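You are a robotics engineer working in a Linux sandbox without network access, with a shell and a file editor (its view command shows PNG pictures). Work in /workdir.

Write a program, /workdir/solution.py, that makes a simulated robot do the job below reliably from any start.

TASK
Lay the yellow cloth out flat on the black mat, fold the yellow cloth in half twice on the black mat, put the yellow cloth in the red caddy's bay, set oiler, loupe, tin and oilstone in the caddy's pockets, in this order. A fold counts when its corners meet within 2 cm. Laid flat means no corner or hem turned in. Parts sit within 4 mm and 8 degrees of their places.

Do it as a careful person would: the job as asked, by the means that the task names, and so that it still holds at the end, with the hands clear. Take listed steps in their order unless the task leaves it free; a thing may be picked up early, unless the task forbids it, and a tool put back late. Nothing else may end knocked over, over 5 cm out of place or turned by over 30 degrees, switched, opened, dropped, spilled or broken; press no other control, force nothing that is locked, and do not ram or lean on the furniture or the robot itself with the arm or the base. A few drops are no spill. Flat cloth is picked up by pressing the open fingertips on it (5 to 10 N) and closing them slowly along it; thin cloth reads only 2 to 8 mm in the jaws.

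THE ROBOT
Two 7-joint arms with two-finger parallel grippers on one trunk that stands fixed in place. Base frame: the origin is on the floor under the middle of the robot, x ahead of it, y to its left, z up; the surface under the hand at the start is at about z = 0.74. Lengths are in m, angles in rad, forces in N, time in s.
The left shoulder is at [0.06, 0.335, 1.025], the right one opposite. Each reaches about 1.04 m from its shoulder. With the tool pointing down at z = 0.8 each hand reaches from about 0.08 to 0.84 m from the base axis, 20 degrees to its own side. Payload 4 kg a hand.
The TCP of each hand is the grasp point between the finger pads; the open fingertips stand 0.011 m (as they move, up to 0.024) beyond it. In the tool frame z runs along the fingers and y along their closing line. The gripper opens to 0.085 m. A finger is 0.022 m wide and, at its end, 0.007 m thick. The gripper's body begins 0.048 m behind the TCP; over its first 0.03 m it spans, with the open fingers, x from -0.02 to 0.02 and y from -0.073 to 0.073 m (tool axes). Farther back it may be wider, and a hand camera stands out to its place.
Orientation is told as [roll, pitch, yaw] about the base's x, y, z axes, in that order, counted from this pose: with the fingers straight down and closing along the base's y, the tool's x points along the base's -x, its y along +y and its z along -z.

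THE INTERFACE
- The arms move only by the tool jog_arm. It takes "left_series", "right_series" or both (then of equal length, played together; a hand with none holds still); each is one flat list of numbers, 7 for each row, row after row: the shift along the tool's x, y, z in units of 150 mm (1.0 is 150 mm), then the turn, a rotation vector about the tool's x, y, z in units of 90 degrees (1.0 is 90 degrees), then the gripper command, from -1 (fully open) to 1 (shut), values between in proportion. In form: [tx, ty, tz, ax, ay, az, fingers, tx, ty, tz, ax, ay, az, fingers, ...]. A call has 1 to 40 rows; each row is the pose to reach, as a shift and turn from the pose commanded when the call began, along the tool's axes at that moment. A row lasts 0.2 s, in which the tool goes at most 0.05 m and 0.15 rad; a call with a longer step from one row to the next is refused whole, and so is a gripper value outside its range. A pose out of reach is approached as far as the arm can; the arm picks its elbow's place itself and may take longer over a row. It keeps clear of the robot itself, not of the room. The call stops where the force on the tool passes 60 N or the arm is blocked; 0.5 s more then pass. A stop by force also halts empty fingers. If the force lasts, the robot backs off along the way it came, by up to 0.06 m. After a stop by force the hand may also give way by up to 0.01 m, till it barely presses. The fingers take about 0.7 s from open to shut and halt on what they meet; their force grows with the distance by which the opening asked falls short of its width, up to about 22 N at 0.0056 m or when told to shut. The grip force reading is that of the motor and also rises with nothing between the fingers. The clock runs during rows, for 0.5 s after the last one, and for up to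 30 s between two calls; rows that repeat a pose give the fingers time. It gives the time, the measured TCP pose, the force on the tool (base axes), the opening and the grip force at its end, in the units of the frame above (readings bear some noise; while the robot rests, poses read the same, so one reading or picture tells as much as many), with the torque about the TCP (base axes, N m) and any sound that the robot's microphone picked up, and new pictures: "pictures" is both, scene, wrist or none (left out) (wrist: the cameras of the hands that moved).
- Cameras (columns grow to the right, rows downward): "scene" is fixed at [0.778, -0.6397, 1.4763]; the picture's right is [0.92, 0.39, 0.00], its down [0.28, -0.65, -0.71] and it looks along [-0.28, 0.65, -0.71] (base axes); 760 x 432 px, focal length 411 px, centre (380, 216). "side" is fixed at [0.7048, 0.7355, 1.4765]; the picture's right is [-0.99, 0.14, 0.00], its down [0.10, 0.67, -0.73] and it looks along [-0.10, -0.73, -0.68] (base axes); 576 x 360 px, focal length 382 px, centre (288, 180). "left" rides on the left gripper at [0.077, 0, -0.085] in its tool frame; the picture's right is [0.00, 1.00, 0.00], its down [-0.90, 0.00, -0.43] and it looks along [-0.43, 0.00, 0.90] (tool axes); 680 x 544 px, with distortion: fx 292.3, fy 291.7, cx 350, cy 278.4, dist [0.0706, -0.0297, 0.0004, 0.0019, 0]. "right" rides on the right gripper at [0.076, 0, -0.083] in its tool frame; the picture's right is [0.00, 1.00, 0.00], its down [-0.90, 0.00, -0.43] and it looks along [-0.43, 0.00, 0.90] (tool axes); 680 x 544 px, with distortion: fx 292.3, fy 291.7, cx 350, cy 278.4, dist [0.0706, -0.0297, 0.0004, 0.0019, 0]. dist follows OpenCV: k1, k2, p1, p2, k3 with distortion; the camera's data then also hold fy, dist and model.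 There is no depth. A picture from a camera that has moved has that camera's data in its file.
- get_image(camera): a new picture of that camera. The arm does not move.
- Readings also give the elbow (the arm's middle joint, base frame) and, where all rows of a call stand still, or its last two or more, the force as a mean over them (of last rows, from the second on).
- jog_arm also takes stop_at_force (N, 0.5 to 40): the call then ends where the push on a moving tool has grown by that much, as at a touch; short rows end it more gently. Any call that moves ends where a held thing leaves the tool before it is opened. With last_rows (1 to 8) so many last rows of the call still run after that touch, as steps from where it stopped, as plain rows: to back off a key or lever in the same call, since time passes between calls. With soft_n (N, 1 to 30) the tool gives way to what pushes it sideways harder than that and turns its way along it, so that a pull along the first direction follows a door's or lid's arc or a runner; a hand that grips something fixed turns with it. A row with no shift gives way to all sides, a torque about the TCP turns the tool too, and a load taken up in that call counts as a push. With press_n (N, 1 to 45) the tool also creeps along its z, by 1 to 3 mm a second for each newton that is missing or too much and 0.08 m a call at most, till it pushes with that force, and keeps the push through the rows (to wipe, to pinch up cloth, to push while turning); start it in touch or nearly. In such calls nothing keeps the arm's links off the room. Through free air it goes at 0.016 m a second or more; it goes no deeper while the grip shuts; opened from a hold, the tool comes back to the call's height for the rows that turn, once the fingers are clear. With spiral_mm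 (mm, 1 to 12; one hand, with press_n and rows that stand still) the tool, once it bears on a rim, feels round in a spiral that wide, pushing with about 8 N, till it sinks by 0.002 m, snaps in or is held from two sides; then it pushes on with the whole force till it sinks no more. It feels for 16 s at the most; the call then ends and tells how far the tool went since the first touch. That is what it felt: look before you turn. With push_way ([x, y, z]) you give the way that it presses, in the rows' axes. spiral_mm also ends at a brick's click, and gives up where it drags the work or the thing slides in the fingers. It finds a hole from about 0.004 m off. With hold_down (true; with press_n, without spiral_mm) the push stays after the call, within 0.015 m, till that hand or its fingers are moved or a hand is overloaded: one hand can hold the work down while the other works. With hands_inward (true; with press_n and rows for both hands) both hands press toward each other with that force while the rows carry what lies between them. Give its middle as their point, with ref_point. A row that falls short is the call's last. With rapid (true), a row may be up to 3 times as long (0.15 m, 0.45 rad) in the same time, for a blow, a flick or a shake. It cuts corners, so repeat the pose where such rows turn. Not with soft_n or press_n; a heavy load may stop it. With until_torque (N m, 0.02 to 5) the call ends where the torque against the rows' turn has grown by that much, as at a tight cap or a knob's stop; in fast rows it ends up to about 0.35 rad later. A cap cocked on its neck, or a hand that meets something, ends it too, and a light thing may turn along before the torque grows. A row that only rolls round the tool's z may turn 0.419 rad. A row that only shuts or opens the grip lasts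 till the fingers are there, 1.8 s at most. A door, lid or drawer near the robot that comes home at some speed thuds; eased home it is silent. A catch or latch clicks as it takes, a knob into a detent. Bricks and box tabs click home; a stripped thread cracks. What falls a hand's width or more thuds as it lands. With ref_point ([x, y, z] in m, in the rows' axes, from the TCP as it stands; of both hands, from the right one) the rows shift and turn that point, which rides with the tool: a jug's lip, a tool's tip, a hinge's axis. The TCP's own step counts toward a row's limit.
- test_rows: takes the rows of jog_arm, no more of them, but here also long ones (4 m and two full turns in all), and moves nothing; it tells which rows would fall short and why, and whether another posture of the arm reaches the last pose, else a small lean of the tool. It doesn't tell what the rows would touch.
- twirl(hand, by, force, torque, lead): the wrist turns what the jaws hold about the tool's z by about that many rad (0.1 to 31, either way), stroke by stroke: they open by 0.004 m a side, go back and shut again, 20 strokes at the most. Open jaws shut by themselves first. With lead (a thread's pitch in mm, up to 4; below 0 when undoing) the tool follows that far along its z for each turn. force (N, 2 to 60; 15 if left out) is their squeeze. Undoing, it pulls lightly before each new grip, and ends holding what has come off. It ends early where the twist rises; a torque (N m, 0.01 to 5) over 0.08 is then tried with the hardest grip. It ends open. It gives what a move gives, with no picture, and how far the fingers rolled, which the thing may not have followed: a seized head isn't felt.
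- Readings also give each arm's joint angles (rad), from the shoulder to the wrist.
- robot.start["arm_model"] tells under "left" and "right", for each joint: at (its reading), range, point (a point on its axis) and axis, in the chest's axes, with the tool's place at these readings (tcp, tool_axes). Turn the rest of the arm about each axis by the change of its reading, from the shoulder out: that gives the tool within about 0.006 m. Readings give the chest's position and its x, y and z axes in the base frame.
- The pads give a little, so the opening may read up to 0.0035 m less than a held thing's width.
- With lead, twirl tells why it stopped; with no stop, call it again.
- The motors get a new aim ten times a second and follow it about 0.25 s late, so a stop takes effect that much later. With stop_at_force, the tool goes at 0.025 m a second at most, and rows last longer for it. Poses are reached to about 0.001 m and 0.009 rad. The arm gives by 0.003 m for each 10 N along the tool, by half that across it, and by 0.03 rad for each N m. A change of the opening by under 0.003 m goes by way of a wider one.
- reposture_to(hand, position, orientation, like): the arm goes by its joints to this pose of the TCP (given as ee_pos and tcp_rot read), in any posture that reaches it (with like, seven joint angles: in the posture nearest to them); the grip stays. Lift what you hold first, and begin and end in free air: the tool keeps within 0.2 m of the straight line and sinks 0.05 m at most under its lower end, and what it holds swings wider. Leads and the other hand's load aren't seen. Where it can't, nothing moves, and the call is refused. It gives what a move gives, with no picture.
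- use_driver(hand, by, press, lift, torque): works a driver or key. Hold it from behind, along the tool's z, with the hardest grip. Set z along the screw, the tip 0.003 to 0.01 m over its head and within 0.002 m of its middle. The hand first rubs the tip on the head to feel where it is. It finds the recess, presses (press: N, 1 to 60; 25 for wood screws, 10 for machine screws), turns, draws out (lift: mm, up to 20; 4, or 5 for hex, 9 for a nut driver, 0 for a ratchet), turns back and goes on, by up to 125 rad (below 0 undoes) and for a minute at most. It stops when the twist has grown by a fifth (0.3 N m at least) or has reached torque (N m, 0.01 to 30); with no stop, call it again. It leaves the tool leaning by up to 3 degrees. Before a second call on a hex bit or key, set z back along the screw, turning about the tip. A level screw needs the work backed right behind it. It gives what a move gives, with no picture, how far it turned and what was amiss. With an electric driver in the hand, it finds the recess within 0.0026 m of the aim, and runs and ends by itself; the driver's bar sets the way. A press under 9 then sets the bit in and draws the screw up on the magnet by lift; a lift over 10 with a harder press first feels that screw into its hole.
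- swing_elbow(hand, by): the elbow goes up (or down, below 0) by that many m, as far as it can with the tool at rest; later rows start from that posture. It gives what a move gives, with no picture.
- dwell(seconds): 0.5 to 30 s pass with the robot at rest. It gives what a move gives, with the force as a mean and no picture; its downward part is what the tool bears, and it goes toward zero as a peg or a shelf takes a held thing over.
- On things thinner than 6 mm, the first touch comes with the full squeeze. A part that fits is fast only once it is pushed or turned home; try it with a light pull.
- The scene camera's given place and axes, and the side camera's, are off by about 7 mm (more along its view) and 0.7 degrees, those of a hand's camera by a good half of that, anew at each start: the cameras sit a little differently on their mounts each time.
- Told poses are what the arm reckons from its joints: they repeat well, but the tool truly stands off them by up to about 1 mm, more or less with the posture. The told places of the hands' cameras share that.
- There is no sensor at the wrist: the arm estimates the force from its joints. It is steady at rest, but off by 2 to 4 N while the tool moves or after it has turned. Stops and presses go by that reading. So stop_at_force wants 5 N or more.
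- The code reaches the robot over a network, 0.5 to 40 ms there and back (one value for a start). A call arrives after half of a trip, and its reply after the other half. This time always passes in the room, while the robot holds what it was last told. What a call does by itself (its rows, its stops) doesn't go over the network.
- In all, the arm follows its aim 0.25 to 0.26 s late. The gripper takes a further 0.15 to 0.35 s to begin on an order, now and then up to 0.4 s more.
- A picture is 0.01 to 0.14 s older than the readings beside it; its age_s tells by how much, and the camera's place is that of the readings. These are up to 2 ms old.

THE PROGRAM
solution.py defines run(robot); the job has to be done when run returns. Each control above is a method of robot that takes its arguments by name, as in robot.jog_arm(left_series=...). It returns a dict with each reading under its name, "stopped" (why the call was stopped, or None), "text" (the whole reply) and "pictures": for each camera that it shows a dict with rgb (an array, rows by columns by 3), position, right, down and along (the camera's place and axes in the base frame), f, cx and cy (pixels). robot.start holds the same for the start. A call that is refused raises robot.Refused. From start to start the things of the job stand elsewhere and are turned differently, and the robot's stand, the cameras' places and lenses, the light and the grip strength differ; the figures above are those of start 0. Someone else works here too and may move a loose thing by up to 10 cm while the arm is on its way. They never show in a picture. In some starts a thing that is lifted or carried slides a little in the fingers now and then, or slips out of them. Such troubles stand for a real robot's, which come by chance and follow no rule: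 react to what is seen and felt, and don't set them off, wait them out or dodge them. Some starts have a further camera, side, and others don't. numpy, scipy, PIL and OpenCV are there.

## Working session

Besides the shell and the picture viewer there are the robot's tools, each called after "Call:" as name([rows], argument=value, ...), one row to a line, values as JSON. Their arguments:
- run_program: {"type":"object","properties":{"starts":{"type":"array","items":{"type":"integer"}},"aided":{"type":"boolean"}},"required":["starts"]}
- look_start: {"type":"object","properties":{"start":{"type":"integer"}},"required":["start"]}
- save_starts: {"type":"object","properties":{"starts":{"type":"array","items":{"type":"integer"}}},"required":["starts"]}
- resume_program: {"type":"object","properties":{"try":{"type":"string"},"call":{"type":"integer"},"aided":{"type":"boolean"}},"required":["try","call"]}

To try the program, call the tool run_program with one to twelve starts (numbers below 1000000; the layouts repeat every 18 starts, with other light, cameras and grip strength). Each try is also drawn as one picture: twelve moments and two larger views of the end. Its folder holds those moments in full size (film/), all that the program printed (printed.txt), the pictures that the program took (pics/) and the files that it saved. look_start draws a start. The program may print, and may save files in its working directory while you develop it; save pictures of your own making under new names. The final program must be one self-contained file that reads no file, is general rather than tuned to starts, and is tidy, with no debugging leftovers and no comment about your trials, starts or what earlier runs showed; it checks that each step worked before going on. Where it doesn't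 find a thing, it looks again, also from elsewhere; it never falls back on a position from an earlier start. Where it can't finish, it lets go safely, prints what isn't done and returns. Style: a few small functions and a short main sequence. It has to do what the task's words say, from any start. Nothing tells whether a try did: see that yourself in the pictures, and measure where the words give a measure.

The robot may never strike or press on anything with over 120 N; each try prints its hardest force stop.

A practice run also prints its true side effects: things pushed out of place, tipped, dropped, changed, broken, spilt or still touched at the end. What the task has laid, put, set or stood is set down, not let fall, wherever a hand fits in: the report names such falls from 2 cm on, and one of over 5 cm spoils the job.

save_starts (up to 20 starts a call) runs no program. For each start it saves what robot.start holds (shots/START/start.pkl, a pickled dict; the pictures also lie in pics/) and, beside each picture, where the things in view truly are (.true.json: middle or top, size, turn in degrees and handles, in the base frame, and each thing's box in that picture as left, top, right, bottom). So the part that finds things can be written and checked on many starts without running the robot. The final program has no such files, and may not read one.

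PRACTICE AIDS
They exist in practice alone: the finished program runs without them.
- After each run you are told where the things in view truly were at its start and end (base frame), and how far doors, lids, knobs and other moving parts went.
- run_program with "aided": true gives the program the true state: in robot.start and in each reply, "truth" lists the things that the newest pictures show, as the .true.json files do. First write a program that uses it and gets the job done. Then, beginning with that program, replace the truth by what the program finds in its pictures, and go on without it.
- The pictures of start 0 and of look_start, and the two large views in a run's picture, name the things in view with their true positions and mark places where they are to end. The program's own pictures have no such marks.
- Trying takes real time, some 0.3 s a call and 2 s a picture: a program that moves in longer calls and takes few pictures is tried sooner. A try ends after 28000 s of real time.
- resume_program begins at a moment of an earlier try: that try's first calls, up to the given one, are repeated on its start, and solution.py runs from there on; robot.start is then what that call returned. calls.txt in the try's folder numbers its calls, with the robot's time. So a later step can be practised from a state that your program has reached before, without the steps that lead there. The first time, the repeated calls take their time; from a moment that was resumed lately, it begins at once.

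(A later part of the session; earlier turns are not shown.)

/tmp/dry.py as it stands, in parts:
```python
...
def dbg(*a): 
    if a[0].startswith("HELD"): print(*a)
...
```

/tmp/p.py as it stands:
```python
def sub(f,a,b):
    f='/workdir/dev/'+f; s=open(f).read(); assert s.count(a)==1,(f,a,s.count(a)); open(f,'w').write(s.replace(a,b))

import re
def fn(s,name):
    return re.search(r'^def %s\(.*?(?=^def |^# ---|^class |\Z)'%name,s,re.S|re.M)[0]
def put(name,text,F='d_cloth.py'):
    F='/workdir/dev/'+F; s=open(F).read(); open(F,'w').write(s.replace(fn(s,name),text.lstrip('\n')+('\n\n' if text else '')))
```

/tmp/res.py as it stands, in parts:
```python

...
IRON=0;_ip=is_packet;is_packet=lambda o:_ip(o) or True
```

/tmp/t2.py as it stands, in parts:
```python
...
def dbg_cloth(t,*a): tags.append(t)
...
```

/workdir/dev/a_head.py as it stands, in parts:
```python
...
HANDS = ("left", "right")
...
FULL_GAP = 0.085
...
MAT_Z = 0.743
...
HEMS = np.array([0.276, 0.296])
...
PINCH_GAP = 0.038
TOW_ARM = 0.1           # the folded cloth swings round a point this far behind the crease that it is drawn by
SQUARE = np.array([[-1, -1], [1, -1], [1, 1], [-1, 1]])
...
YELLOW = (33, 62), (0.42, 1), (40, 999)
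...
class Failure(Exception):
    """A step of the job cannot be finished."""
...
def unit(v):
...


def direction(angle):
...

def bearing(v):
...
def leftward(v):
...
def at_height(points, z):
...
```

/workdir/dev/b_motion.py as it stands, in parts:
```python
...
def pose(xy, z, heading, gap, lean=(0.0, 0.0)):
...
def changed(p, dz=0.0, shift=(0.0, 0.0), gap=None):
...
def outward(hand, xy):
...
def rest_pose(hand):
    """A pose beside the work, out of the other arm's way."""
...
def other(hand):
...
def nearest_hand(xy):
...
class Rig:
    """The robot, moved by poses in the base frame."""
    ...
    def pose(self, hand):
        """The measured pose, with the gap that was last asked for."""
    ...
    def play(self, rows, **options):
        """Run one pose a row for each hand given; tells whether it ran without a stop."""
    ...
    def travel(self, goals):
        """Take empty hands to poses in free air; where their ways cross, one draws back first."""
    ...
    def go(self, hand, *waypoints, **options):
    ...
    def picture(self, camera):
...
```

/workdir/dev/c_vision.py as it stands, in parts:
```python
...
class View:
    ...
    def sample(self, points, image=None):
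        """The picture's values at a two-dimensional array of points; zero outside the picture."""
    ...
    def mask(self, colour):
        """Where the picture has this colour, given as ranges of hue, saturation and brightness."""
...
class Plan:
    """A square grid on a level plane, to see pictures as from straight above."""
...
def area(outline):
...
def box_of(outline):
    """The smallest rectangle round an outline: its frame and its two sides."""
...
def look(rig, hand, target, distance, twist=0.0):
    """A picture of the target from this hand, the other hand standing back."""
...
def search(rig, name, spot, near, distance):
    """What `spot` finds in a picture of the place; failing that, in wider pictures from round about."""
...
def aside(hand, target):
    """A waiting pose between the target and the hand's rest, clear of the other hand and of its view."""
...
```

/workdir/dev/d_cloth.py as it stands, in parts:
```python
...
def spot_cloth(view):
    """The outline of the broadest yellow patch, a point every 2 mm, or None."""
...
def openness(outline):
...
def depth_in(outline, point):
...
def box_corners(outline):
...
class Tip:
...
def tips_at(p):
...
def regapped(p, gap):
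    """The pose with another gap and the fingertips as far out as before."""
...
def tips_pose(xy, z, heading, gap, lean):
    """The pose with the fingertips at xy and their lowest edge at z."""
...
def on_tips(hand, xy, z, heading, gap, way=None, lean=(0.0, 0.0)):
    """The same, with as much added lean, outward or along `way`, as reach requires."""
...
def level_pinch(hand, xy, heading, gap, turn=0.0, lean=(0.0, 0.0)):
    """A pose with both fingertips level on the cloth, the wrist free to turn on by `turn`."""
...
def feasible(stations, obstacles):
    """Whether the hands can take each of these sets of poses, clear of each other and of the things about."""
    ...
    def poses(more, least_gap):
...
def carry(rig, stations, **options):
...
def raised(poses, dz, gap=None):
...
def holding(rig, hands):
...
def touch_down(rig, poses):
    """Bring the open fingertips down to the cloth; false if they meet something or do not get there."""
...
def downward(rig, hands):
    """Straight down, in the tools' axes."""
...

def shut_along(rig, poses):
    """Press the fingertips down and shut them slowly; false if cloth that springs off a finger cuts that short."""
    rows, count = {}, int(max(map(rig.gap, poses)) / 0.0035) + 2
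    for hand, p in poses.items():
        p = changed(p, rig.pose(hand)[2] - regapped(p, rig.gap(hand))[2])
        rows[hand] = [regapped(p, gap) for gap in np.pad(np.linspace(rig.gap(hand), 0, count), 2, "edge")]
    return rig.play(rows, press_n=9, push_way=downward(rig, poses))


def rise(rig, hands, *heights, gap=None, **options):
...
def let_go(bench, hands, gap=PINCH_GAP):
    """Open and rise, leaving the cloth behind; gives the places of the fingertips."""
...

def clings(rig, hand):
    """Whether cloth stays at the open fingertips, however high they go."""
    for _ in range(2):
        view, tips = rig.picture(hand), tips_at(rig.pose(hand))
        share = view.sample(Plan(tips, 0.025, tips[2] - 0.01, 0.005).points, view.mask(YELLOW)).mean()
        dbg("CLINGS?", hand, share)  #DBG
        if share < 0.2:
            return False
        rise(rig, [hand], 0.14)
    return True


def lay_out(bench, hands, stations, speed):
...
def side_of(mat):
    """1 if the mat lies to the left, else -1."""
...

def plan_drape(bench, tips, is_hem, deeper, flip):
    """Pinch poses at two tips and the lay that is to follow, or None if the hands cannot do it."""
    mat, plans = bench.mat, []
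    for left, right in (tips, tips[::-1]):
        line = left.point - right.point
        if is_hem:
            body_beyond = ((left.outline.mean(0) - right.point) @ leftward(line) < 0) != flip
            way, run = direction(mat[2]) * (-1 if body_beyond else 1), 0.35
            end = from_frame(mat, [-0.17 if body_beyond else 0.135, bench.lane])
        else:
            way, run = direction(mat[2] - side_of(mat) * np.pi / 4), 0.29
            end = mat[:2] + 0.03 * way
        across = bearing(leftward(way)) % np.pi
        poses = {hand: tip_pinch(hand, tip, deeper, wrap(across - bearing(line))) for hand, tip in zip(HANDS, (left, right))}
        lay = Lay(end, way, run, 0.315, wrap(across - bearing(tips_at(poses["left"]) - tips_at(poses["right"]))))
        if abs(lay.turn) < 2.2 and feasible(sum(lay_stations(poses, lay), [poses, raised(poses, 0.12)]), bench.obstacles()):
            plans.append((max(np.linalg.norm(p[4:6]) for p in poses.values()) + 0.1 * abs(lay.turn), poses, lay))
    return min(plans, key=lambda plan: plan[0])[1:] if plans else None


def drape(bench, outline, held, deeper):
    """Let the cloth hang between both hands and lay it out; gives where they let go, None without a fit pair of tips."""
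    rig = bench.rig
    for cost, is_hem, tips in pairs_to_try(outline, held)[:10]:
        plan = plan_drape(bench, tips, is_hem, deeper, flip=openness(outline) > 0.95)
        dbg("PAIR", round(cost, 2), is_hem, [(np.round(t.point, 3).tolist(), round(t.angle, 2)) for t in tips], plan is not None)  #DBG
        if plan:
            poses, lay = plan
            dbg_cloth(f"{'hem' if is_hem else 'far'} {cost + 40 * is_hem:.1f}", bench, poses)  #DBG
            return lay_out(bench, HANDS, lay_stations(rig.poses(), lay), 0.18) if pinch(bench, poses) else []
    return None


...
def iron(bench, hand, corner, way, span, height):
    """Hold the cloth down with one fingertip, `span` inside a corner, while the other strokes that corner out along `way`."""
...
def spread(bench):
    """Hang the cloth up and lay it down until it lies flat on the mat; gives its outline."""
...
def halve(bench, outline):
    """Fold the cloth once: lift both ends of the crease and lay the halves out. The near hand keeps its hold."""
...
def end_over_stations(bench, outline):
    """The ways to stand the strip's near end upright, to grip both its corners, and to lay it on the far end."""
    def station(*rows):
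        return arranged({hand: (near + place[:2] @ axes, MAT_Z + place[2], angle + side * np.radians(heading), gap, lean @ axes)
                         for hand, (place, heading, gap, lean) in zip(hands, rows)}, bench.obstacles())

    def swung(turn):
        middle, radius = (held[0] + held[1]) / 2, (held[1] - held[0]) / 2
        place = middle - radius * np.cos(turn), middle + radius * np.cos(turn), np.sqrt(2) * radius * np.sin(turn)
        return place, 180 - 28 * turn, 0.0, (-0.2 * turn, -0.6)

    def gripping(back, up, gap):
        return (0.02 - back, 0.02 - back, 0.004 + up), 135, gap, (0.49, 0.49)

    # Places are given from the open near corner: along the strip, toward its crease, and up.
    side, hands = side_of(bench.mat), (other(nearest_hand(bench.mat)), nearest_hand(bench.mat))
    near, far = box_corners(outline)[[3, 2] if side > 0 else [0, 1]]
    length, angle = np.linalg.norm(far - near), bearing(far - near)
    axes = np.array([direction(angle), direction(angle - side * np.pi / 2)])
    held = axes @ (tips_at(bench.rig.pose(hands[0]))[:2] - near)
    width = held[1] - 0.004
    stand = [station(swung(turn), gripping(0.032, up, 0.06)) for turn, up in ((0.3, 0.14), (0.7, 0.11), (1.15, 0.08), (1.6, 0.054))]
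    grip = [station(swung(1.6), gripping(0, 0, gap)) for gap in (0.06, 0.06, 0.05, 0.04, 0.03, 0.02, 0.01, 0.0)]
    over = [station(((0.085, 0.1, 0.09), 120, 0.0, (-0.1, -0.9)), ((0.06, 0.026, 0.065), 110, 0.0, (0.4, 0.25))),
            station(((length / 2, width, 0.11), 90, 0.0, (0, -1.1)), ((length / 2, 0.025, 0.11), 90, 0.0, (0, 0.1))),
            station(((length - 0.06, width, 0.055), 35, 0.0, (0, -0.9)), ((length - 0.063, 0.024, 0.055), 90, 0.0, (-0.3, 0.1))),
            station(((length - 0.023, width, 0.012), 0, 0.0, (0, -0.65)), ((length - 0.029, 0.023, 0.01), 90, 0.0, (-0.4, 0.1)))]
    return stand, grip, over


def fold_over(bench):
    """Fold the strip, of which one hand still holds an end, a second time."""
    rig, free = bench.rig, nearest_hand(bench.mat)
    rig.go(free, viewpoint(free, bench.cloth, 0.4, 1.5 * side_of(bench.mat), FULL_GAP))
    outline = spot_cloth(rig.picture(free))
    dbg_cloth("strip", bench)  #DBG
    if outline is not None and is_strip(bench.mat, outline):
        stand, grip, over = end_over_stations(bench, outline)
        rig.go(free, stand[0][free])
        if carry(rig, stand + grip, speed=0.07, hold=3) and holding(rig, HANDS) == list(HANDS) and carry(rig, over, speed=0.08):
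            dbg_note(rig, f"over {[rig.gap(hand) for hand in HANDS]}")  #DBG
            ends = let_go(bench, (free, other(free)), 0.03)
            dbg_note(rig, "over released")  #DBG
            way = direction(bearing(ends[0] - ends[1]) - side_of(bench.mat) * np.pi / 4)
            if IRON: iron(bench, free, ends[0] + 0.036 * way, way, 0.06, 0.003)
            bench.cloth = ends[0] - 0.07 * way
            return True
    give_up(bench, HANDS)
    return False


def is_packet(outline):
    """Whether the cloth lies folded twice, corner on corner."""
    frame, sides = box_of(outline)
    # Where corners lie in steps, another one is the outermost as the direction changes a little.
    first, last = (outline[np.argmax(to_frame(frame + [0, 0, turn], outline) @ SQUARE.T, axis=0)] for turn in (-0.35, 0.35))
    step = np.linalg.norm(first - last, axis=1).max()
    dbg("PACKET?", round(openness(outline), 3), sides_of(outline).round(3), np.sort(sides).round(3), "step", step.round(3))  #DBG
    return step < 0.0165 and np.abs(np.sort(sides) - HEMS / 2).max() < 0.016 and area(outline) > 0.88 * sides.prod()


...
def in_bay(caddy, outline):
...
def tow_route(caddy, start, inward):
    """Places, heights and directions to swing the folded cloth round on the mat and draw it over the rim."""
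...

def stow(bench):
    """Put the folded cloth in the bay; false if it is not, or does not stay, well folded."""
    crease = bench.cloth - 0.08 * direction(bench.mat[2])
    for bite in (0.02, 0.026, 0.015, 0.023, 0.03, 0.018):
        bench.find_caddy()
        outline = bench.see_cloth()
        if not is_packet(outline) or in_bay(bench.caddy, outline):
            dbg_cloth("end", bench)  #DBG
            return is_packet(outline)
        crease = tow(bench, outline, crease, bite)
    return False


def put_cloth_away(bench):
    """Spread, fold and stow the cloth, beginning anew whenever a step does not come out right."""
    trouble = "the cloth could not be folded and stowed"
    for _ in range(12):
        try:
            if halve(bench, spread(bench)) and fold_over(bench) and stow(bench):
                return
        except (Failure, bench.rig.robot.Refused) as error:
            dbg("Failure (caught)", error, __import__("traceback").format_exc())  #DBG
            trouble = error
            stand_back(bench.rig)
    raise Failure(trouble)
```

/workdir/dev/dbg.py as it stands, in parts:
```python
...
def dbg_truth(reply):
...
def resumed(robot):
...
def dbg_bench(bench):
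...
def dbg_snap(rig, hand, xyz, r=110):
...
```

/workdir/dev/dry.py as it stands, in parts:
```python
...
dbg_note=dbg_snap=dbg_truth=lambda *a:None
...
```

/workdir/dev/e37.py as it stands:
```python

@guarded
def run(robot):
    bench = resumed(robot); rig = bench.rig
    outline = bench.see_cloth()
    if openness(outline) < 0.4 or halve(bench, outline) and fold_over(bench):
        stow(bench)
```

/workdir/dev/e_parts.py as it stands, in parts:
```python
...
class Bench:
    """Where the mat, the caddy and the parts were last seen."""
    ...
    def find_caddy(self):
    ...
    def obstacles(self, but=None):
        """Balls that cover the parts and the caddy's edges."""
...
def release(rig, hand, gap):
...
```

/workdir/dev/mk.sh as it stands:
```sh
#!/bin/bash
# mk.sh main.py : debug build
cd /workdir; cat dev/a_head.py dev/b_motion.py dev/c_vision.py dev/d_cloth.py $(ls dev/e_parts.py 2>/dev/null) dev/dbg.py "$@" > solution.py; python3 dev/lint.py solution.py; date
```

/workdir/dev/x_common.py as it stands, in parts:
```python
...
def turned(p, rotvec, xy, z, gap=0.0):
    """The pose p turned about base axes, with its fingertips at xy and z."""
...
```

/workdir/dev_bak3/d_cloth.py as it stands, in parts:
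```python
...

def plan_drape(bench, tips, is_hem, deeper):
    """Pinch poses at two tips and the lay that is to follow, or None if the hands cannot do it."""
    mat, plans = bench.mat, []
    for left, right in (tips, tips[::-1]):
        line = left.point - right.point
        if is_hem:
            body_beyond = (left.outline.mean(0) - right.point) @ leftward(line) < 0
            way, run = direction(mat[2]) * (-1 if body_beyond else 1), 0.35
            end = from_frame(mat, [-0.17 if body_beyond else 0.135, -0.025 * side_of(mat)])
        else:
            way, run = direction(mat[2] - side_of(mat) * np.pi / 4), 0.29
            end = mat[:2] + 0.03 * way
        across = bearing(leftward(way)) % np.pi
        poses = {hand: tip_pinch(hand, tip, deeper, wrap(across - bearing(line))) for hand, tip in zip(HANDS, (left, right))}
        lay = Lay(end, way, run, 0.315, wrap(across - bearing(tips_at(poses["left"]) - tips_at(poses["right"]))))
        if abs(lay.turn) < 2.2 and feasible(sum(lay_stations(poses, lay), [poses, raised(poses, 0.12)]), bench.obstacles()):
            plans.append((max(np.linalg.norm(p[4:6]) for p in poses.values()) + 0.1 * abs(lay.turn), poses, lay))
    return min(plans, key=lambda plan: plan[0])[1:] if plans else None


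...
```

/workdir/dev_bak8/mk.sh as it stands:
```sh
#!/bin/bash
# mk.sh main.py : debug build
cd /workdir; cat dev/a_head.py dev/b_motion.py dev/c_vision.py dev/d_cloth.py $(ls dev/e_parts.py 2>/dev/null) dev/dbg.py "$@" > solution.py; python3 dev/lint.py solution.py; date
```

```bash
cd /workdir && cp -r dev dev_bak9 && python3 - <<'E'
exec(open('/tmp/p.py').read())
D='d_cloth.py'
put('shut_along','''
def shut_along(rig, poses, drift):
    """Press the fingertips down and shut them slowly; false if cloth that springs off a finger cuts that short."""
    rows, count = {}, int(max(map(rig.gap, poses)) / 0.0035) + 2
    for hand, p in poses.items():
        p = changed(p, rig.pose(hand)[2] - regapped(p, rig.gap(hand))[2])
        rows[hand] = [changed(regapped(p, gap), shift=np.multiply(drift, (p[6] - gap) / 2))
                      for gap in np.pad(np.linspace(rig.gap(hand), 0, count), 2, "edge")]
    return rig.play(rows, press_n=9, push_way=downward(rig, poses))
''')
put('pinch','''
def pinch(bench, poses, drift=(0, 0)):
    """Press the open fingertips on the cloth, shut them along it and lift a little; true if all hands hold it.

    With a `drift`, the finger on that side stays where it is.
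    """
    rig = bench.rig
    if touch_down(rig, poses) and any(shut_along(rig, poses, drift) for _ in range(12)) and holding(rig, poses) == list(poses):
        rise(rig, poses, 0.022, gap=0, speed=0.04)
        if holding(rig, poses) == list(poses):
            return True
    dbg("PINCH FAILED")  #DBG
    let_go(bench, poses)
    return False
''')
put('clings','''
def clings(rig, hand):
    """Whether cloth stays at the open fingertips, however high they go."""
    for dz in (0.13, 0.13, 0):
        view, tips = rig.picture(hand), tips_at(rig.pose(hand))
        share = view.sample(Plan(tips, 0.025, tips[2] - 0.01, 0.005).points, view.mask(YELLOW)).mean()
        dbg("CLINGS?", hand, share)  #DBG
        if share < 0.2:
            return False
        rig.travel({**raised(rig.poses([hand]), dz), other(hand): aside(other(hand), tips)})
    return True
''')
sub(D,'def plan_drape(bench, tips, is_hem, deeper, flip):','def plan_drape(bench, tips, is_hem, deeper):')
sub(D,'''            body_beyond = ((left.outline.mean(0) - right.point) @ leftward(line) < 0) != flip
''','''            body_beyond = (left.outline.mean(0) - right.point) @ leftward(line) < 0
            # A cloth that dragging has not made flat is laid with its other face up.
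            body_beyond ^= openness(left.outline) > (0.95 if body_beyond else 0.74)
''')
sub(D,'deeper, flip=openness(outline) > 0.95)','deeper)')
sub(D,'((length - 0.023, width, 0.012), 0, 0.0, (0, -0.65)), ((length - 0.029, 0.023, 0.01)','((length - 0.02, width - 0.003, 0.012), 0, 0.0, (0, -0.65)), ((length - 0.025, 0.018, 0.01)')
sub(D,'((length - 0.063, 0.024, 0.055)','((length - 0.063, 0.022, 0.055)')
sub(D,'''            way = direction(bearing(ends[0] - ends[1]) - side_of(bench.mat) * np.pi / 4)
            if IRON: iron(bench, free, ends[0] + 0.036 * way, way, 0.06, 0.003)
''','''            way = direction(bearing(ends[0] - ends[1]) - side_of(bench.mat) * 1.2)
            iron(bench, free, ends[0] + 0.028 * way, way, 0.07, 0.003)
''')
sub(D,'''            bench.cloth = ends[0] - 0.07 * way
''','''            bench.cloth = np.mean(ends, axis=0) - 0.05 * direction(bench.mat[2])
''')
put('is_packet','''
def packet_corners(mat, outline, crease):
    """The corners of the twice-folded cloth: the open one, the ends of the last crease, which lies near `crease`, and the fourth."""
    corners = box_corners(outline)[::side_of(mat)]
    return min((np.roll(corners, k, 0) for k in range(4)), key=lambda turned: np.linalg.norm(turned[1:3].mean(0) - crease))


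def inner_edge(view, corner, along, inward):
    """How far inside a side of the folded cloth, at its open corner, the edge of a layer shows; zero if none does."""
    depths, runs = np.meshgrid(np.arange(0, 0.055, 0.0005), np.arange(0.012, 0.05, 0.001))
    shade, yellow, lines = np.log(view.rgb[..., 1] + 1), view.mask(YELLOW), []
    for slope in np.linspace(-0.2, 0.2, 9):
        points = at_height(corner + np.dstack([runs, depths + slope * (runs - 0.006)]) @ [along, inward], MAT_Z + 0.003)
        inside = ndimage.minimum_filter1d(view.sample(points, yellow) > 0.99, 9)
        line = np.median(ndimage.gaussian_filter1d(view.sample(points, shade), 1.5, order=1) * inside, axis=0)
        lines.append(np.abs(line - ndimage.median_filter(line, 25)))
    line = np.max(lines, axis=0)
    return depths[0, (line > 0.011) & (line == ndimage.maximum_filter1d(line, 25))].max(initial=0)


def is_packet(bench, crease):
    """Whether the cloth lies folded twice, corner on corner, as seen from close by."""
    view = look(bench.rig, nearest_hand(bench.cloth), bench.cloth, 0.27)
    outline = spot_cloth(view)
    dbg_cloth("close", bench)  #DBG
    if outline is None:
        return False
    corners, sides = packet_corners(bench.mat, outline, crease), box_of(outline)[1]
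    axes = np.array([unit(corners[k] - corners[0]) for k in (1, 3)])
    local = (outline - corners[0]) @ axes.T
    # Where corners lie in steps, another one is the outermost as the direction changes a little.
    seen = np.vstack([local[np.argmin(local @ [[3, 1], [1, 3]], axis=0)],
                      [inner_edge(view, corners[0], *axes[::-1]), inner_edge(view, corners[0], *axes)]])
    apart = np.linalg.norm(seen[:, None] - seen, axis=2).max()
    dbg("PACKET?", round(openness(outline), 3), np.sort(sides).round(3), (seen * 1000).round().tolist(), "apart", apart.round(3))  #DBG
    return apart < 0.019 and np.abs(np.sort(sides) - HEMS / 2).max() < 0.013 and area(outline) > 0.88 * sides.prod()
''')
put('tow','''
def tow(bench, outline, crease, bite, onward):
    """Pinch the middle of the last crease and draw the cloth a little or, if `onward`, into the bay; gives where it let go."""
    rig, hand, corners = bench.rig, nearest_hand(bench.caddy), packet_corners(bench.mat, outline, crease)
    middle = corners[1:3].mean(0)
    inward = bearing(corners.mean(0) - middle)
    # One finger pins all four layers, `bite` inside the crease, while the other pushes the crease up against it.
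    spot = middle + (bite - depth_in(outline, middle)) * direction(inward)
    p = level_pinch(hand, spot - PINCH_GAP / 2 * direction(inward), inward - np.pi / 2, PINCH_GAP, np.pi / 2 - inward, 0.08 * direction(inward))
    dbg_cloth("stow", bench, {hand: p})  #DBG
    if not pinch(bench, {hand: p}, direction(inward)):
        return spot
    dbg_note(rig, f"grip {rig.gap(hand)}")  #DBG
    route = tow_route(bench.caddy, spot, inward) if onward else [
        (spot - back * direction(inward), height, inward) for back, height in ((-0.01, 0.06), (0.05, 0.005))]
    rig.go(hand, *[on_tips(hand, xy, MAT_Z + height, p[3] + turn - inward, 0.0, lean=0.5 * direction(turn))
                   for xy, height, turn in route], speed=0.08)
    end = tips_at(rig.pose(hand))[:2]
    bench.cloth = end + 0.06 * direction(rig.pose(hand)[3] - p[3] + inward)
    release(rig, hand, 0.02)
    return end
''')
put('stow','''
def stow(bench):
    """Put the folded cloth in the bay; false if it is not, or does not stay, well folded."""
    crease = bench.cloth - 0.08 * direction(bench.mat[2])
    for k, bite in enumerate((0.02, 0.02, 0.026, 0.015, 0.023, 0.03, 0.018)):
        if k: bench.find_caddy()
        good = is_packet(bench, crease)
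        outline = LAST[1]
        if openness(outline) > 0.31 or in_bay(bench.caddy, outline):
            return good
        crease = tow(bench, outline, crease, bite, k > 0)
    return False
''')
put('put_cloth_away','''
def put_cloth_away(bench):
    """Spread, fold and stow the cloth, beginning anew whenever a step does not come out right."""
    trouble = None
    for _ in range(20):
        try:
            if trouble:
                stand_back(bench)
            trouble = None
            if halve(bench, spread(bench)) and fold_over(bench) and stow(bench):
                return
        except (Failure, bench.rig.robot.Refused) as error:
            dbg("Failure (caught)", error, __import__("traceback").format_exc())  #DBG
            trouble = error
    raise Failure(trouble or "the cloth could not be folded and stowed")
''')
E
cat > dev/e44.py <<'E'

def stand_back(bench):
    rig = bench.rig
    low = [hand for hand in HANDS if rig.pose(hand)[2] < 0.85]
    if low:
        let_go(bench, low)
    rig.travel({hand: rest_pose(hand) for hand in HANDS})

@guarded
def run(robot):
    rig = Rig(robot)
    dbg_truth(robot.start); _N[0] = 0
    bench = Bench(rig); dbg_bench(bench)
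    while rig.state["time"] < CAP - 250:
        put_cloth_away(bench); dbg("DONE", "OK")
E
python3 dev/res.py 108_start38@73 && dev/mk.sh /tmp/res.py dev/e37.py; cat dev/dry.py | head -50
```

```text
UNDEFINED stand_back in put_cloth_away
unused: ['put_cloth_away', 'set_part', 'dbg_snap', 'STATES']
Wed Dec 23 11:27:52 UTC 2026
import sys,time; sys.path.insert(0,'/workdir/dev')
exec(open('/workdir/dev/off.py').read()); exec(open('/workdir/dev/fake.py').read())
exec(open('/tmp/res.py').read())
def dbg_call(rig,rows,first,options):
    for k in range(first,min(first+40,len(next(iter(rows.values()))))):
        ps={**rig.poses(),**{h:r[k] for h,r in rows.items()}}
        W[0]=min(W[0],arms_apart(ps)); W[1]=max(W[1],max(stretch(h,p) for h,p in ps.items())); W[2]=min(W[2],min(clearance(body(h,p),b.obstacles()) for h,p in ps.items()))
        W[3]=max(W[3],max(abs(p[3]-outward(h,arm_joints(h,p)[1])) for h,p in ps.items()))
        W[4]=min(W[4],min((body(h,p)[:,2]-body(h,p)[:,3]-MAT_Z)[[0,1,6,7,10,11]].min() for h,p in ps.items()))
dbg_note=dbg_snap=dbg_truth=lambda *a:None
box=lambda c,sides: resampled(np.vstack([np.linspace(p,q,200)[:-1] for p,q in zip(c+SQUARE*sides/2,np.roll(c+SQUARE*sides/2,-1,0))]))
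def part(f):
    W[:]=[1,0,1,0,1]; t=time.time()
    try: r=f()
    except Failure as e: import traceback; return str(e)+traceback.format_exc().split('\n')[-7]
    return f"{r if r is None or np.size(r)==1 else ''} {np.round(W,3).tolist()} {time.time()-t:.0f}s"
for s in map(int,sys.argv[1:] or range(18)):
    b=bench_of(s); b.rig=Rig(Fake(s)); W=[1,0,1,0,1]; b.rig.travel({h:rest_pose(h) for h in HANDS}); sd=side_of(b.mat)
    r1=part(lambda: halve(b,box(b.mat[:2]+[-0.034,-0.025*sd],HEMS[::-1])))
    b.rig.picture=lambda h:None; spot_cloth=lambda v: box(b.cloth+[0,-0.03*sd],np.array([0.296,0.138]))
    r2=part(lambda: fold_over(b))
    r3=part(lambda: tow(b,box(b.cloth,np.array([0.148,0.14])),b.cloth-[0.08,0],0.02))
    print(s,r1,'|',r2,'|',r3,flush=True)
```

Call:
resume_program(try="108_start38", call=73, aided=true)

```text
start 38: the program ran to its end; ended at 307 s after 57 calls; force stops 0; side effects: none; picture: runs/111_start38/film.png
truly, at the start (base frame, m): yellow cloth middle [0.334, -0.142, 0.759], its own corners [[0.244, -0.186, 0.741], [0.286, -0.104, 0.741], [0.374, -0.102, 0.798], [0.284, -0.217, 0.747]], 23% lying open; black mat top [0.67, 0.145, 0.743], turned -90.0 degrees; red caddy's bay top [0.732, -0.21, 0.744], turned -90.0 degrees; black loupe middle [0.393, -0.063, 0.76], turned 61.0 degrees; small oiler middle [0.48, -0.301, 0.799], turned 100.0 degrees; marking blue tin middle [0.507, -0.151, 0.756], turned 82.0 degrees; orange oilstone middle [0.417, -0.225, 0.752], turned -25.0 degrees; red caddy middle [0.7, -0.21, 0.755], turned -90.0 degrees
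truly, at the end (base frame, m): yellow cloth middle [0.736, -0.216, 0.748], its own corners [[0.68, -0.138, 0.75], [0.672, -0.143, 0.747], [0.674, -0.138, 0.745], [0.667, -0.163, 0.751]], 27% lying open; black mat top [0.67, 0.145, 0.743], turned -90.0 degrees; red caddy's bay top [0.732, -0.21, 0.744], turned -90.0 degrees; black loupe middle [0.393, -0.063, 0.76], turned 61.0 degrees; small oiler middle [0.48, -0.301, 0.799], turned 100.0 degrees; marking blue tin middle [0.507, -0.151, 0.756], turned 82.0 degrees; orange oilstone middle [0.417, -0.225, 0.752], turned -25.0 degrees; red caddy middle [0.7, -0.21, 0.755], turned -90.0 degrees; blue plug middle [0.682, -0.433, 0.751], turned -90.0 degrees; blue lead middle [0.562, -0.475, 0.746]; blue plug middle [0.682, -0.517, 0.751], turned -90.0 degrees; yellow plug middle [0.682, -0.583, 0.751], turned -90.0 degrees
truly, parts that move: door lever turns from 0 (shut) to 40 (open) degrees: -0 at the start, -0 to -0 on the way, -0 at the end
```

```bash
cd /workdir && cat > dev/lay3.py <<'E'
import sys,glob,re,numpy as np
# lay3.py RUN.. : per attempt: strip errors, then top/2nd/3rd relative to the bottom corner at each stage
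sp=lambda K,n=2:np.linalg.norm((K[:,None]-K)[...,:n],axis=2).max()
for r in sys.argv[1:]:
    for d in sorted(glob.glob(f'/workdir/runs/{r}_start*'),key=lambda d:int(d.split('start')[1])):
        L=open(d+'/log.txt').read(); m=re.search(r'^STATE (.*)$',L,re.M)
        if not m: continue
        mat=np.r_[eval(m[1])['mat'][:2],0]*1000; s=1 if mat[1]>0 else -1; f=lambda v:'%d,%d'%tuple(np.round(v[:2]))
        for l in L.split('\n'):
            w=l.split(); tag=None
            if l.startswith('CLOTH') and w[1] in('fold1','strip','close') and '[[]]' not in l: K=np.array(eval(re.search(r'\[\[.*?\]\]',l)[0]))*1000-[0,0,743]; tag=w[1]
            elif l.startswith(('HELD over released','HELD grip ')): K=np.array(eval(re.findall(r'\[\[.*?\]\]',l)[1])); tag=w[1]
            elif l.startswith('PACKET'): print(f"~{float(w[-1])*1000:.0f}",end='')
            elif l.startswith('STRIP?'): print(f" ~{w[-1]}",end='')
            if not tag: continue
            K=(K-mat)*[1,s,1]
            if tag=='fold1': o=np.argsort(2*K[:,0]+K[:,1]); print(f"\n{d.split('start')[1]}{w[-1]} L{np.linalg.norm(K[o][2]-K[o][0]):.0f}",end=''); continue
            K=K[o]
            if tag=='strip': print(f" n {f(K[1]-K[0])} f {f(K[3]-K[2])}",end=''); continue
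            bay=abs(K[2,1])>230
            if bay: K=np.c_[K[:,1]*s,-K[:,0]*s,K[:,2]]
            print(f"\n   {'BAY' if bay else tag[:4]:4s}"+(f" {f(K[0]-K[2])} {f(K[1]-K[2])} {f(K[3]-K[2])} <{sp(K):.0f}/{sp(K,3):.0f}>"),end='') if tag=='over' or bay else print(f" | {tag[0]} {f(K[0]-K[2])} {f(K[1]-K[2])} {f(K[3]-K[2])} <{sp(K):.0f}/{sp(K,3):.0f}>" if tag=='close' else f" g<{sp(K):.0f}>",end='')
print()
E
python3 dev/lay3.py 111; grep -E "PACKET|HELD grip|EXC|Error" runs/111_start38/log.txt | cut -c1-120; python3 dev/seq.py 330 4 111_start38:2:9
```

```text
38#76 L274 n -6,-2 f -8,3 ~0.7
   over -7,12 11,0 -7,3 <22/22> | c -4,13 11,-1 -7,3 <21/21>~24 g<24> | c -15,10 6,-3 -7,3 <25/25>~26 g<25>
   BAY  -25,7 0,-6 -5,2 <28/28>~29
PACKET? 0.277 [0.149 0.161] [[-0.0, 20.0], [17.0, 3.0], [14.0, 8.0]] apart 0.024
HELD grip 0.0032 [[451, 519, 246], [646, 163, 17]] [[766, 229, 2], [749, 233, 2], [756, 230, 1], [746, 242, 4]]
PACKET? 0.268 [0.15  0.157] [[0.0, 14.0], [23.0, 0.0], [22.0, 0.0]] apart 0.026
HELD grip 0.0032 [[448, 513, 244], [599, 153, 15]] [[726, 215, 4], [714, 222, 2], [720, 220, 1], [704, 226, 7]]
PACKET? 0.267 [0.15  0.152] [[1.0, 11.0], [8.0, 5.0], [28.0, 0.0]] apart 0.029
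```

View /tmp/m.png

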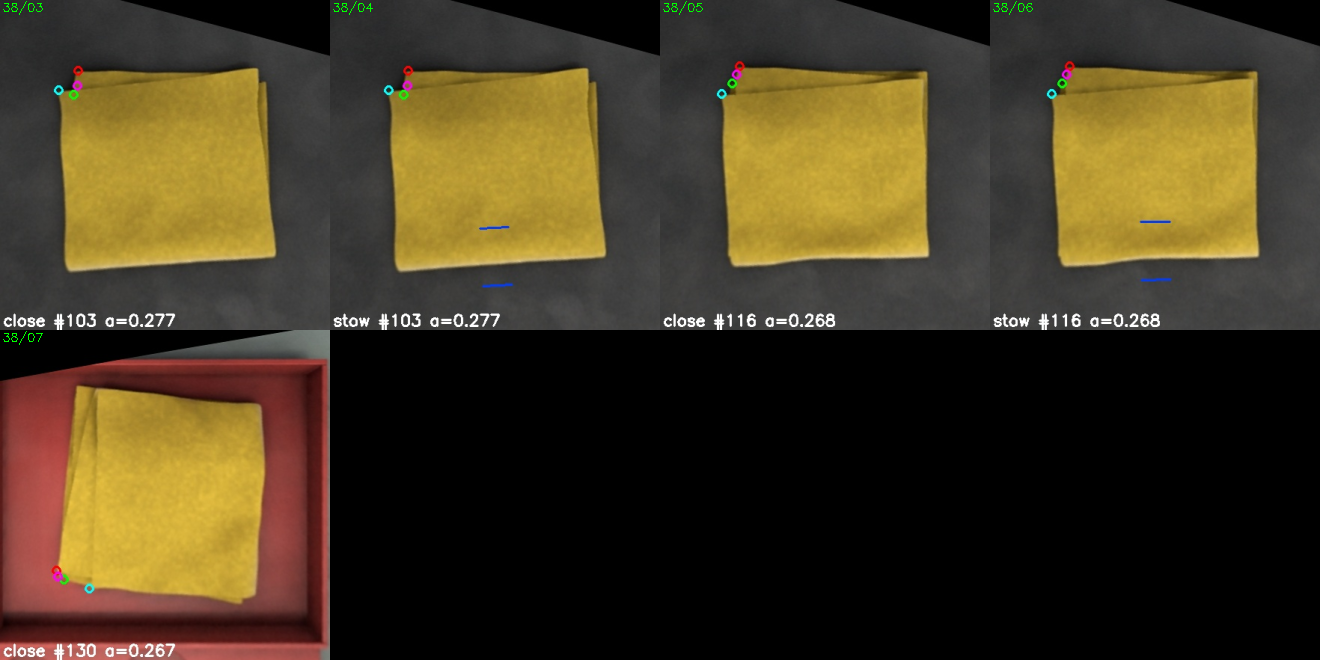

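```bash
cd /workdir && python3 - <<'E'
exec(open('/tmp/p.py').read())
D='d_cloth.py'
put('packet_corners','')
put('is_packet','''
class Packet:
    """The twice-folded cloth as seen from close by, its last crease lying near `crease`.

    Its `corners` begin with the open one, followed by the crease's ends. At the open one, the top layer
    ends at `top`, and the two outermost layers at `steps`.
    """

    def __init__(self, bench, crease):
        view = look(bench.rig, nearest_hand(bench.cloth), bench.cloth, 0.27)
        self.outline = outline = spot_cloth(view)
        if outline is None:
            raise Failure("the folded cloth is not where it was laid")
        dbg_cloth("close", bench)  #DBG
        turns = [np.roll(box_corners(outline)[::side_of(bench.mat)], k, 0) for k in range(4)]
        self.corners = corners = min(turns, key=lambda turn: np.linalg.norm(turn[1:3].mean(0) - crease))
        self.axes = axes = np.array([unit(corners[k] - corners[0]) for k in (1, 3)])
        self.steps = outline[np.argmin(outline @ axes.T @ [[3, 1], [1, 3]], axis=0)]
        self.top = corners[0] + [inner_edge(view, corners[0], *axes[::-1]), inner_edge(view, corners[0], *axes)] @ axes
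        if depth_in(outline, self.top) < 0:
            self.top = min(self.steps, key=lambda step: np.linalg.norm(step - self.top))
        self.apart = max(np.linalg.norm(a - b) for a, b in itertools.combinations([self.top, *self.steps], 2))
        self.misfit = np.abs(np.sort(box_of(outline)[1]) - HEMS / 2).max()
        dbg("PACKET?", round(openness(outline), 3), np.sort(box_of(outline)[1]).round(3), ((np.vstack([self.steps, self.top]) - corners[0]) @ axes.T * 1000).round().tolist(), "apart", self.apart.round(3))  #DBG
        bench.cloth = corners.mean(0)


def nudge(bench, packet):
    """Slide the top layer's corner onto the others with the shut fingertips."""
    hand, spot = nearest_hand(packet.top), packet.top + 0.018 * packet.axes.sum(0)
    shift = packet.steps.mean(0) - packet.top + 0.004 * packet.axes[1] - 0.004 * packet.axes[0]
    stroke = [{hand: on_tips(hand, xy, MAT_Z + 0.003, outward(hand, spot), 0.0)} for xy in (spot, spot + shift)]
    dbg("NUDGE", (-packet.axes @ shift * 1000).round())  #DBG
    if feasible(stroke, bench.obstacles()):
        if touch_down(bench.rig, stroke[0]):
            carry(bench.rig, stroke[:1] + stroke, speed=0.015, hold=2)
        rise(bench.rig, [hand], 0.02, 0.12)
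''')
put('tow','''
def tow(bench, packet, bite):
    """Pinch the middle of the last crease and draw the cloth into the bay; gives where the hand let go."""
    rig, hand, middle = bench.rig, nearest_hand(bench.caddy), packet.corners[1:3].mean(0)
    inward = bearing(-packet.axes[0])
    spot = middle + (bite - depth_in(packet.outline, middle)) * direction(inward)
    p = level_pinch(hand, spot + TOW_GAP / 2 * packet.axes[1], inward, TOW_GAP, np.pi / 2 - inward)
    dbg_cloth("stow", bench, {hand: p})  #DBG
    if not pinch(bench, {hand: p}, -packet.axes[1]):
        return spot
    dbg_note(rig, f"grip {rig.gap(hand)}"); dbg_snap(rig, hand, tips_at(rig.pose(hand)), 200)  #DBG
    rig.go(hand, *[on_tips(hand, xy, MAT_Z + height, p[3] + turn - inward, 0.0, lean=0.2 * direction(turn))
                   for xy, height, turn in tow_route(bench.caddy, spot, inward)], speed=0.08)
    end = tips_at(rig.pose(hand))[:2]
    bench.cloth = end + 0.06 * direction(rig.pose(hand)[3] - p[3] + inward)
    release(rig, hand, TOW_GAP)
    return end
''')
put('stow','''
def stow(bench):
    """Put the folded cloth in the bay; false if it is not, or does not stay, well folded."""
    crease = bench.cloth - 0.08 * direction(bench.mat[2])
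    for bite in (0.008, 0.012, 0.005, 0.01):
        packet = Packet(bench, crease)
        for _ in range(2):
            if packet.apart > 0.015 and packet.misfit < 0.025:
                nudge(bench, packet)
                packet = Packet(bench, crease)
        if packet.misfit > 0.025 or in_bay(bench.caddy, packet.outline):
            return packet.apart < 0.019
        bench.find_caddy()
        crease = tow(bench, packet, bite)
    return False
''')
sub('a_head.py','TOW_ARM = ','TOW_GAP = 0.032\nTOW_ARM = ')
E
sed -n '102,104p' runs/111_start38/calls.txt; python3 dev/res.py 111_start38@103 && dev/mk.sh /tmp/res.py dev/e37.py
```

```text
102 251.2 s jog_arm
103 251.2 s get_image
104 255.4 s jog_arm
UNDEFINED stand_back in put_cloth_away
unused: ['put_cloth_away', 'set_part', 'STATES']
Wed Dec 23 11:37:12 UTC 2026
```

Call:
resume_program(try="111_start38", call=103, aided=true)

```text
start 38: the program ran to its end; ended at 340 s after 54 calls; force stops 0; side effects: none; picture: runs/112_start38/film.png
truly, at the start (base frame, m): yellow cloth middle [0.334, -0.142, 0.759], its own corners [[0.244, -0.186, 0.741], [0.286, -0.104, 0.741], [0.374, -0.102, 0.798], [0.284, -0.217, 0.747]], 23% lying open; black mat top [0.67, 0.145, 0.743], turned -90.0 degrees; red caddy's bay top [0.732, -0.21, 0.744], turned -90.0 degrees; black loupe middle [0.393, -0.063, 0.76], turned 61.0 degrees; small oiler middle [0.48, -0.301, 0.799], turned 100.0 degrees; marking blue tin middle [0.507, -0.151, 0.756], turned 82.0 degrees; orange oilstone middle [0.417, -0.225, 0.752], turned -25.0 degrees; red caddy middle [0.7, -0.21, 0.755], turned -90.0 degrees
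truly, at the end (base frame, m): yellow cloth middle [0.735, -0.215, 0.751], its own corners [[0.699, -0.115, 0.745], [0.684, -0.139, 0.747], [0.687, -0.14, 0.745], [0.694, -0.146, 0.75]], 27% lying open; black mat top [0.67, 0.145, 0.743], turned -90.0 degrees; red caddy's bay top [0.732, -0.21, 0.744], turned -90.0 degrees; black loupe middle [0.393, -0.063, 0.76], turned 61.0 degrees; small oiler middle [0.48, -0.301, 0.799], turned 100.0 degrees; marking blue tin middle [0.507, -0.151, 0.756], turned 82.0 degrees; orange oilstone middle [0.417, -0.225, 0.752], turned -25.0 degrees; red caddy middle [0.7, -0.21, 0.755], turned -90.0 degrees; blue plug middle [0.682, -0.433, 0.751], turned -90.0 degrees; blue lead middle [0.562, -0.475, 0.746]; blue plug middle [0.682, -0.517, 0.751], turned -90.0 degrees; yellow plug middle [0.682, -0.583, 0.751], turned -90.0 degrees
truly, parts that move: door lever turns from 0 (shut) to 40 (open) degrees: -0 at the start, -0 to -0 on the way, -0 at the end
```

```bash
cd /workdir && sed -i "s/        for l in L.split('\\\\n'):/        o=[3,0,2,1]\n        for l in L.split('\\\\n'):/" dev/lay3.py; python3 dev/lay3.py 112; grep -E "PACKET|HELD grip|NUDGE|PINCH|EXC|Error" runs/112_start38/log.txt | cut -c1-120; R=runs/112_start38; python3 dev/mont.py /tmp/m.png 4 330 $(ls -rt $R/[cd]*.jpg | sort -t/ -k3.2)
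```

```text
 | c -4,13 11,-1 -7,3 <21/21>~22 | c 1,10 15,-4 -7,4 <23/23>~23 | c 11,-1 17,-6 -7,4 <26/26>~10 | c 5,-2 19,-8 -6,3 <27/27>~16 | c 18,-12 26,-13 -4,3 <34/34>~7 g<34>
   BAY  -6,-7 25,-12 1,3 <31/32>~9
PACKET? 0.273 [0.148 0.16 ] [[0.0, 19.0], [16.0, 3.0], [15.0, 7.0]] apart 0.022
NUDGE [11. -8.]
PACKET? 0.277 [0.152 0.161] [[0.0, 20.0], [15.0, 3.0], [15.0, 3.0]] apart 0.023
NUDGE [ 11. -13.]
PACKET? 0.271 [0.148 0.16 ] [[0.0, 17.0], [6.0, 10.0], [5.0, 13.0]] apart 0.01
PINCH FAILED
PACKET? 0.269 [0.156 0.158] [[1.0, 13.0], [4.0, 8.0], [15.0, 7.0]] apart 0.016
NUDGE [17. -8.]
PACKET? 0.27 [0.152 0.158] [[0.0, 14.0], [5.0, 11.0], [7.0, 13.0]] apart 0.007
HELD grip 0.002 [[452, 511, 246], [649, 164, 18]] [[772, 219, 1], [741, 234, 2], [743, 230, 1], [759, 226, 5]]
PACKET? 0.259 [0.148 0.162] [[0.0, 14.0], [8.0, 9.0], [8.0, 9.0]] apart 0.009
```

View /tmp/m.png

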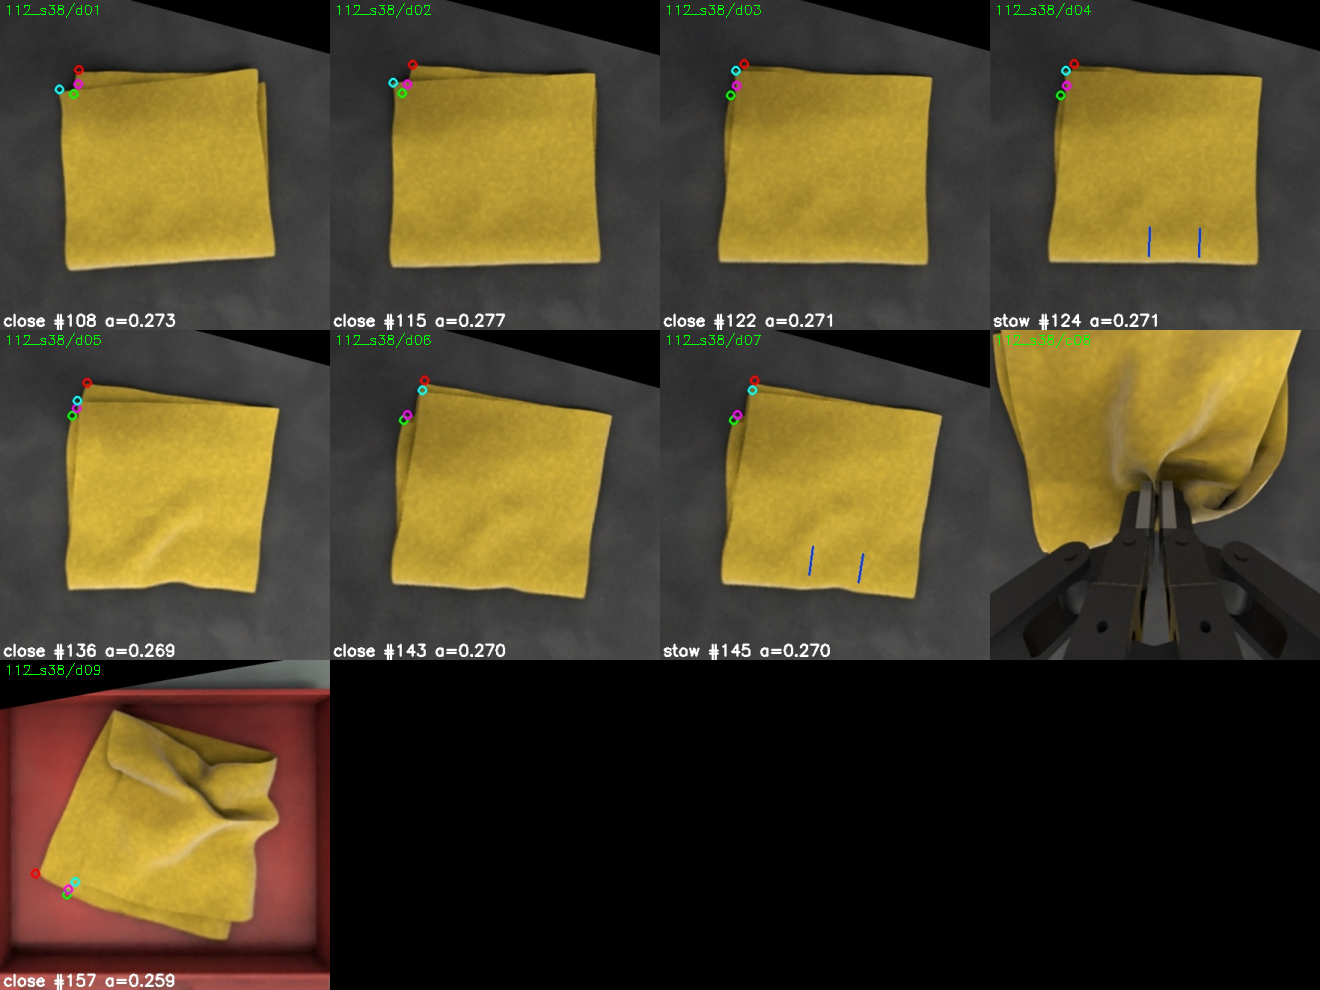

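```bash
cd /workdir && cat > dev/e45.py <<'E'

@guarded
def run(robot):
    bench = resumed(robot); rig = bench.rig
    packet = Packet(bench, bench.cloth - [0.08, 0]); hand = "right"
    way = -packet.axes[0]; inward = bearing(way); middle = packet.corners[1] + 0.022 * packet.axes[1]
    spot = middle + (BITE - depth_in(packet.outline, middle)) * way
    def grip(gap):
        lean = np.arcsin(PIN / (0.007 + max(gap, 0.004)))
        return on_tips(hand, spot - gap / 2 * way, MAT_Z, inward - np.pi / 2, gap, lean=lean * way)
    touch_down(rig, {hand: grip(0.036)})
    eye = tips_pose(spot + [0.0, 0.125], MAT_Z + 0.035, -np.pi / 2, FULL_GAP, np.array([0, -1.3]))
    eye = tips_pose(spot + [-0.008, 0.085], MAT_Z + 0.03, np.pi / 2, FULL_GAP, np.array([0, -0.85]))
    rig.go("left", changed(eye, 0.08, (0, 0.05)), eye, speed=0.12)
    target = [*(packet.corners[1] + 0.012 * way), MAT_Z + 0.008]
    last = 0.036
    for gap in (0.02, 0.015, 0.01, 0.0):
        dz = rig.pose(hand)[2] - grip(last)[2]
        rig.play({hand: [changed(grip(g), dz) for g in np.pad(np.linspace(last, gap, 5), 2, "edge")]}, press_n=9, push_way=downward(rig, [hand])); last = gap
        dbg_snap(rig, "left", target, 70)
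    rise(rig, [hand], 0.015, gap=0, speed=0.04); dbg_snap(rig, "left", target, 70); dbg_note(rig, f"grip {rig.gap(hand)}")
    rise(rig, [hand], -0.008, gap=0.02, speed=0.04); rise(rig, [hand], 0.04, gap=0.02); dbg_snap(rig, "left", target, 70); dbg_note(rig, f"over released")
E
python3 dev/res.py 111_start38@103 "BITE=0.02;PIN=0.003" && dev/mk.sh /tmp/res.py dev/e45.py
```

```text
UNDEFINED stand_back in put_cloth_away
unused: ['put_cloth_away', 'set_part', 'STATES']
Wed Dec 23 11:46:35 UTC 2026
```

Call:
resume_program(try="111_start38", call=103, aided=true)

```text
start 38: the program ran to its end; ended at 279 s after 22 calls; force stops 0; side effects: none; picture: runs/113_start38/film.png
truly, at the start (base frame, m): yellow cloth middle [0.334, -0.142, 0.759], its own corners [[0.244, -0.186, 0.741], [0.286, -0.104, 0.741], [0.374, -0.102, 0.798], [0.284, -0.217, 0.747]], 23% lying open; black mat top [0.67, 0.145, 0.743], turned -90.0 degrees; red caddy's bay top [0.732, -0.21, 0.744], turned -90.0 degrees; black loupe middle [0.393, -0.063, 0.76], turned 61.0 degrees; small oiler middle [0.48, -0.301, 0.799], turned 100.0 degrees; marking blue tin middle [0.507, -0.151, 0.756], turned 82.0 degrees; orange oilstone middle [0.417, -0.225, 0.752], turned -25.0 degrees; red caddy middle [0.7, -0.21, 0.755], turned -90.0 degrees
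truly, at the end (base frame, m): yellow cloth middle [0.694, 0.165, 0.748], its own corners [[0.771, 0.226, 0.745], [0.752, 0.231, 0.746], [0.76, 0.227, 0.744], [0.749, 0.242, 0.747]], 27% lying open; black mat top [0.67, 0.145, 0.743], turned -90.0 degrees; red caddy's bay top [0.732, -0.21, 0.744], turned -90.0 degrees; black loupe middle [0.393, -0.063, 0.76], turned 61.0 degrees; small oiler middle [0.48, -0.301, 0.799], turned 100.0 degrees; marking blue tin middle [0.507, -0.151, 0.756], turned 82.0 degrees; orange oilstone middle [0.417, -0.225, 0.752], turned -25.0 degrees; red caddy middle [0.7, -0.21, 0.755], turned -90.0 degrees
```

```bash
cd /workdir; python3 dev/lay3.py 113; grep -E "press_n|HELD grip|EXC|Error|Failure" runs/113_start38/log.txt | sed 's/.push_way[^}]*//' | cut -c1-170; R=runs/113_start38; python3 dev/mont.py /tmp/m.png 3 420 $R/c*.jpg
```

```text
 | c -4,13 11,-1 -7,3 <21/21>~22 g<27>
   over -11,15 11,-1 -8,4 <27/27>
  #111 t=267.6 real=30 {'press_n': 9, } | r [0.622, 0.217, 0.771, -1.515, 0.229, 0.122] gap=0.0211 F=[-5.4, -0.6, 9.0]
  #113 t=269.9 real=38 {'press_n': 9, } | r [0.626, 0.216, 0.771, -1.518, 0.252, 0.12] gap=0.0136 F=[-5.8, 0.7, 8.4]
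  #115 t=272.8 real=47 {'press_n': 9, } | r [0.629, 0.216, 0.77, -1.513, 0.27, 0.09] gap=0.0084 F=[-3.0, 0.8, 8.8]
  #117 t=275.1 real=57 {'press_n': 9, } | r [0.631, 0.218, 0.769, -1.514, 0.322, 0.059] gap=0.0056 F=[-3.3, 1.2, 8.6]
HELD grip 0.0028 [[632, 303, 38], [640, 216, 12]] [[769, 227, 2], [751, 232, 2], [759, 227, 1], [746, 242, 4]]
```

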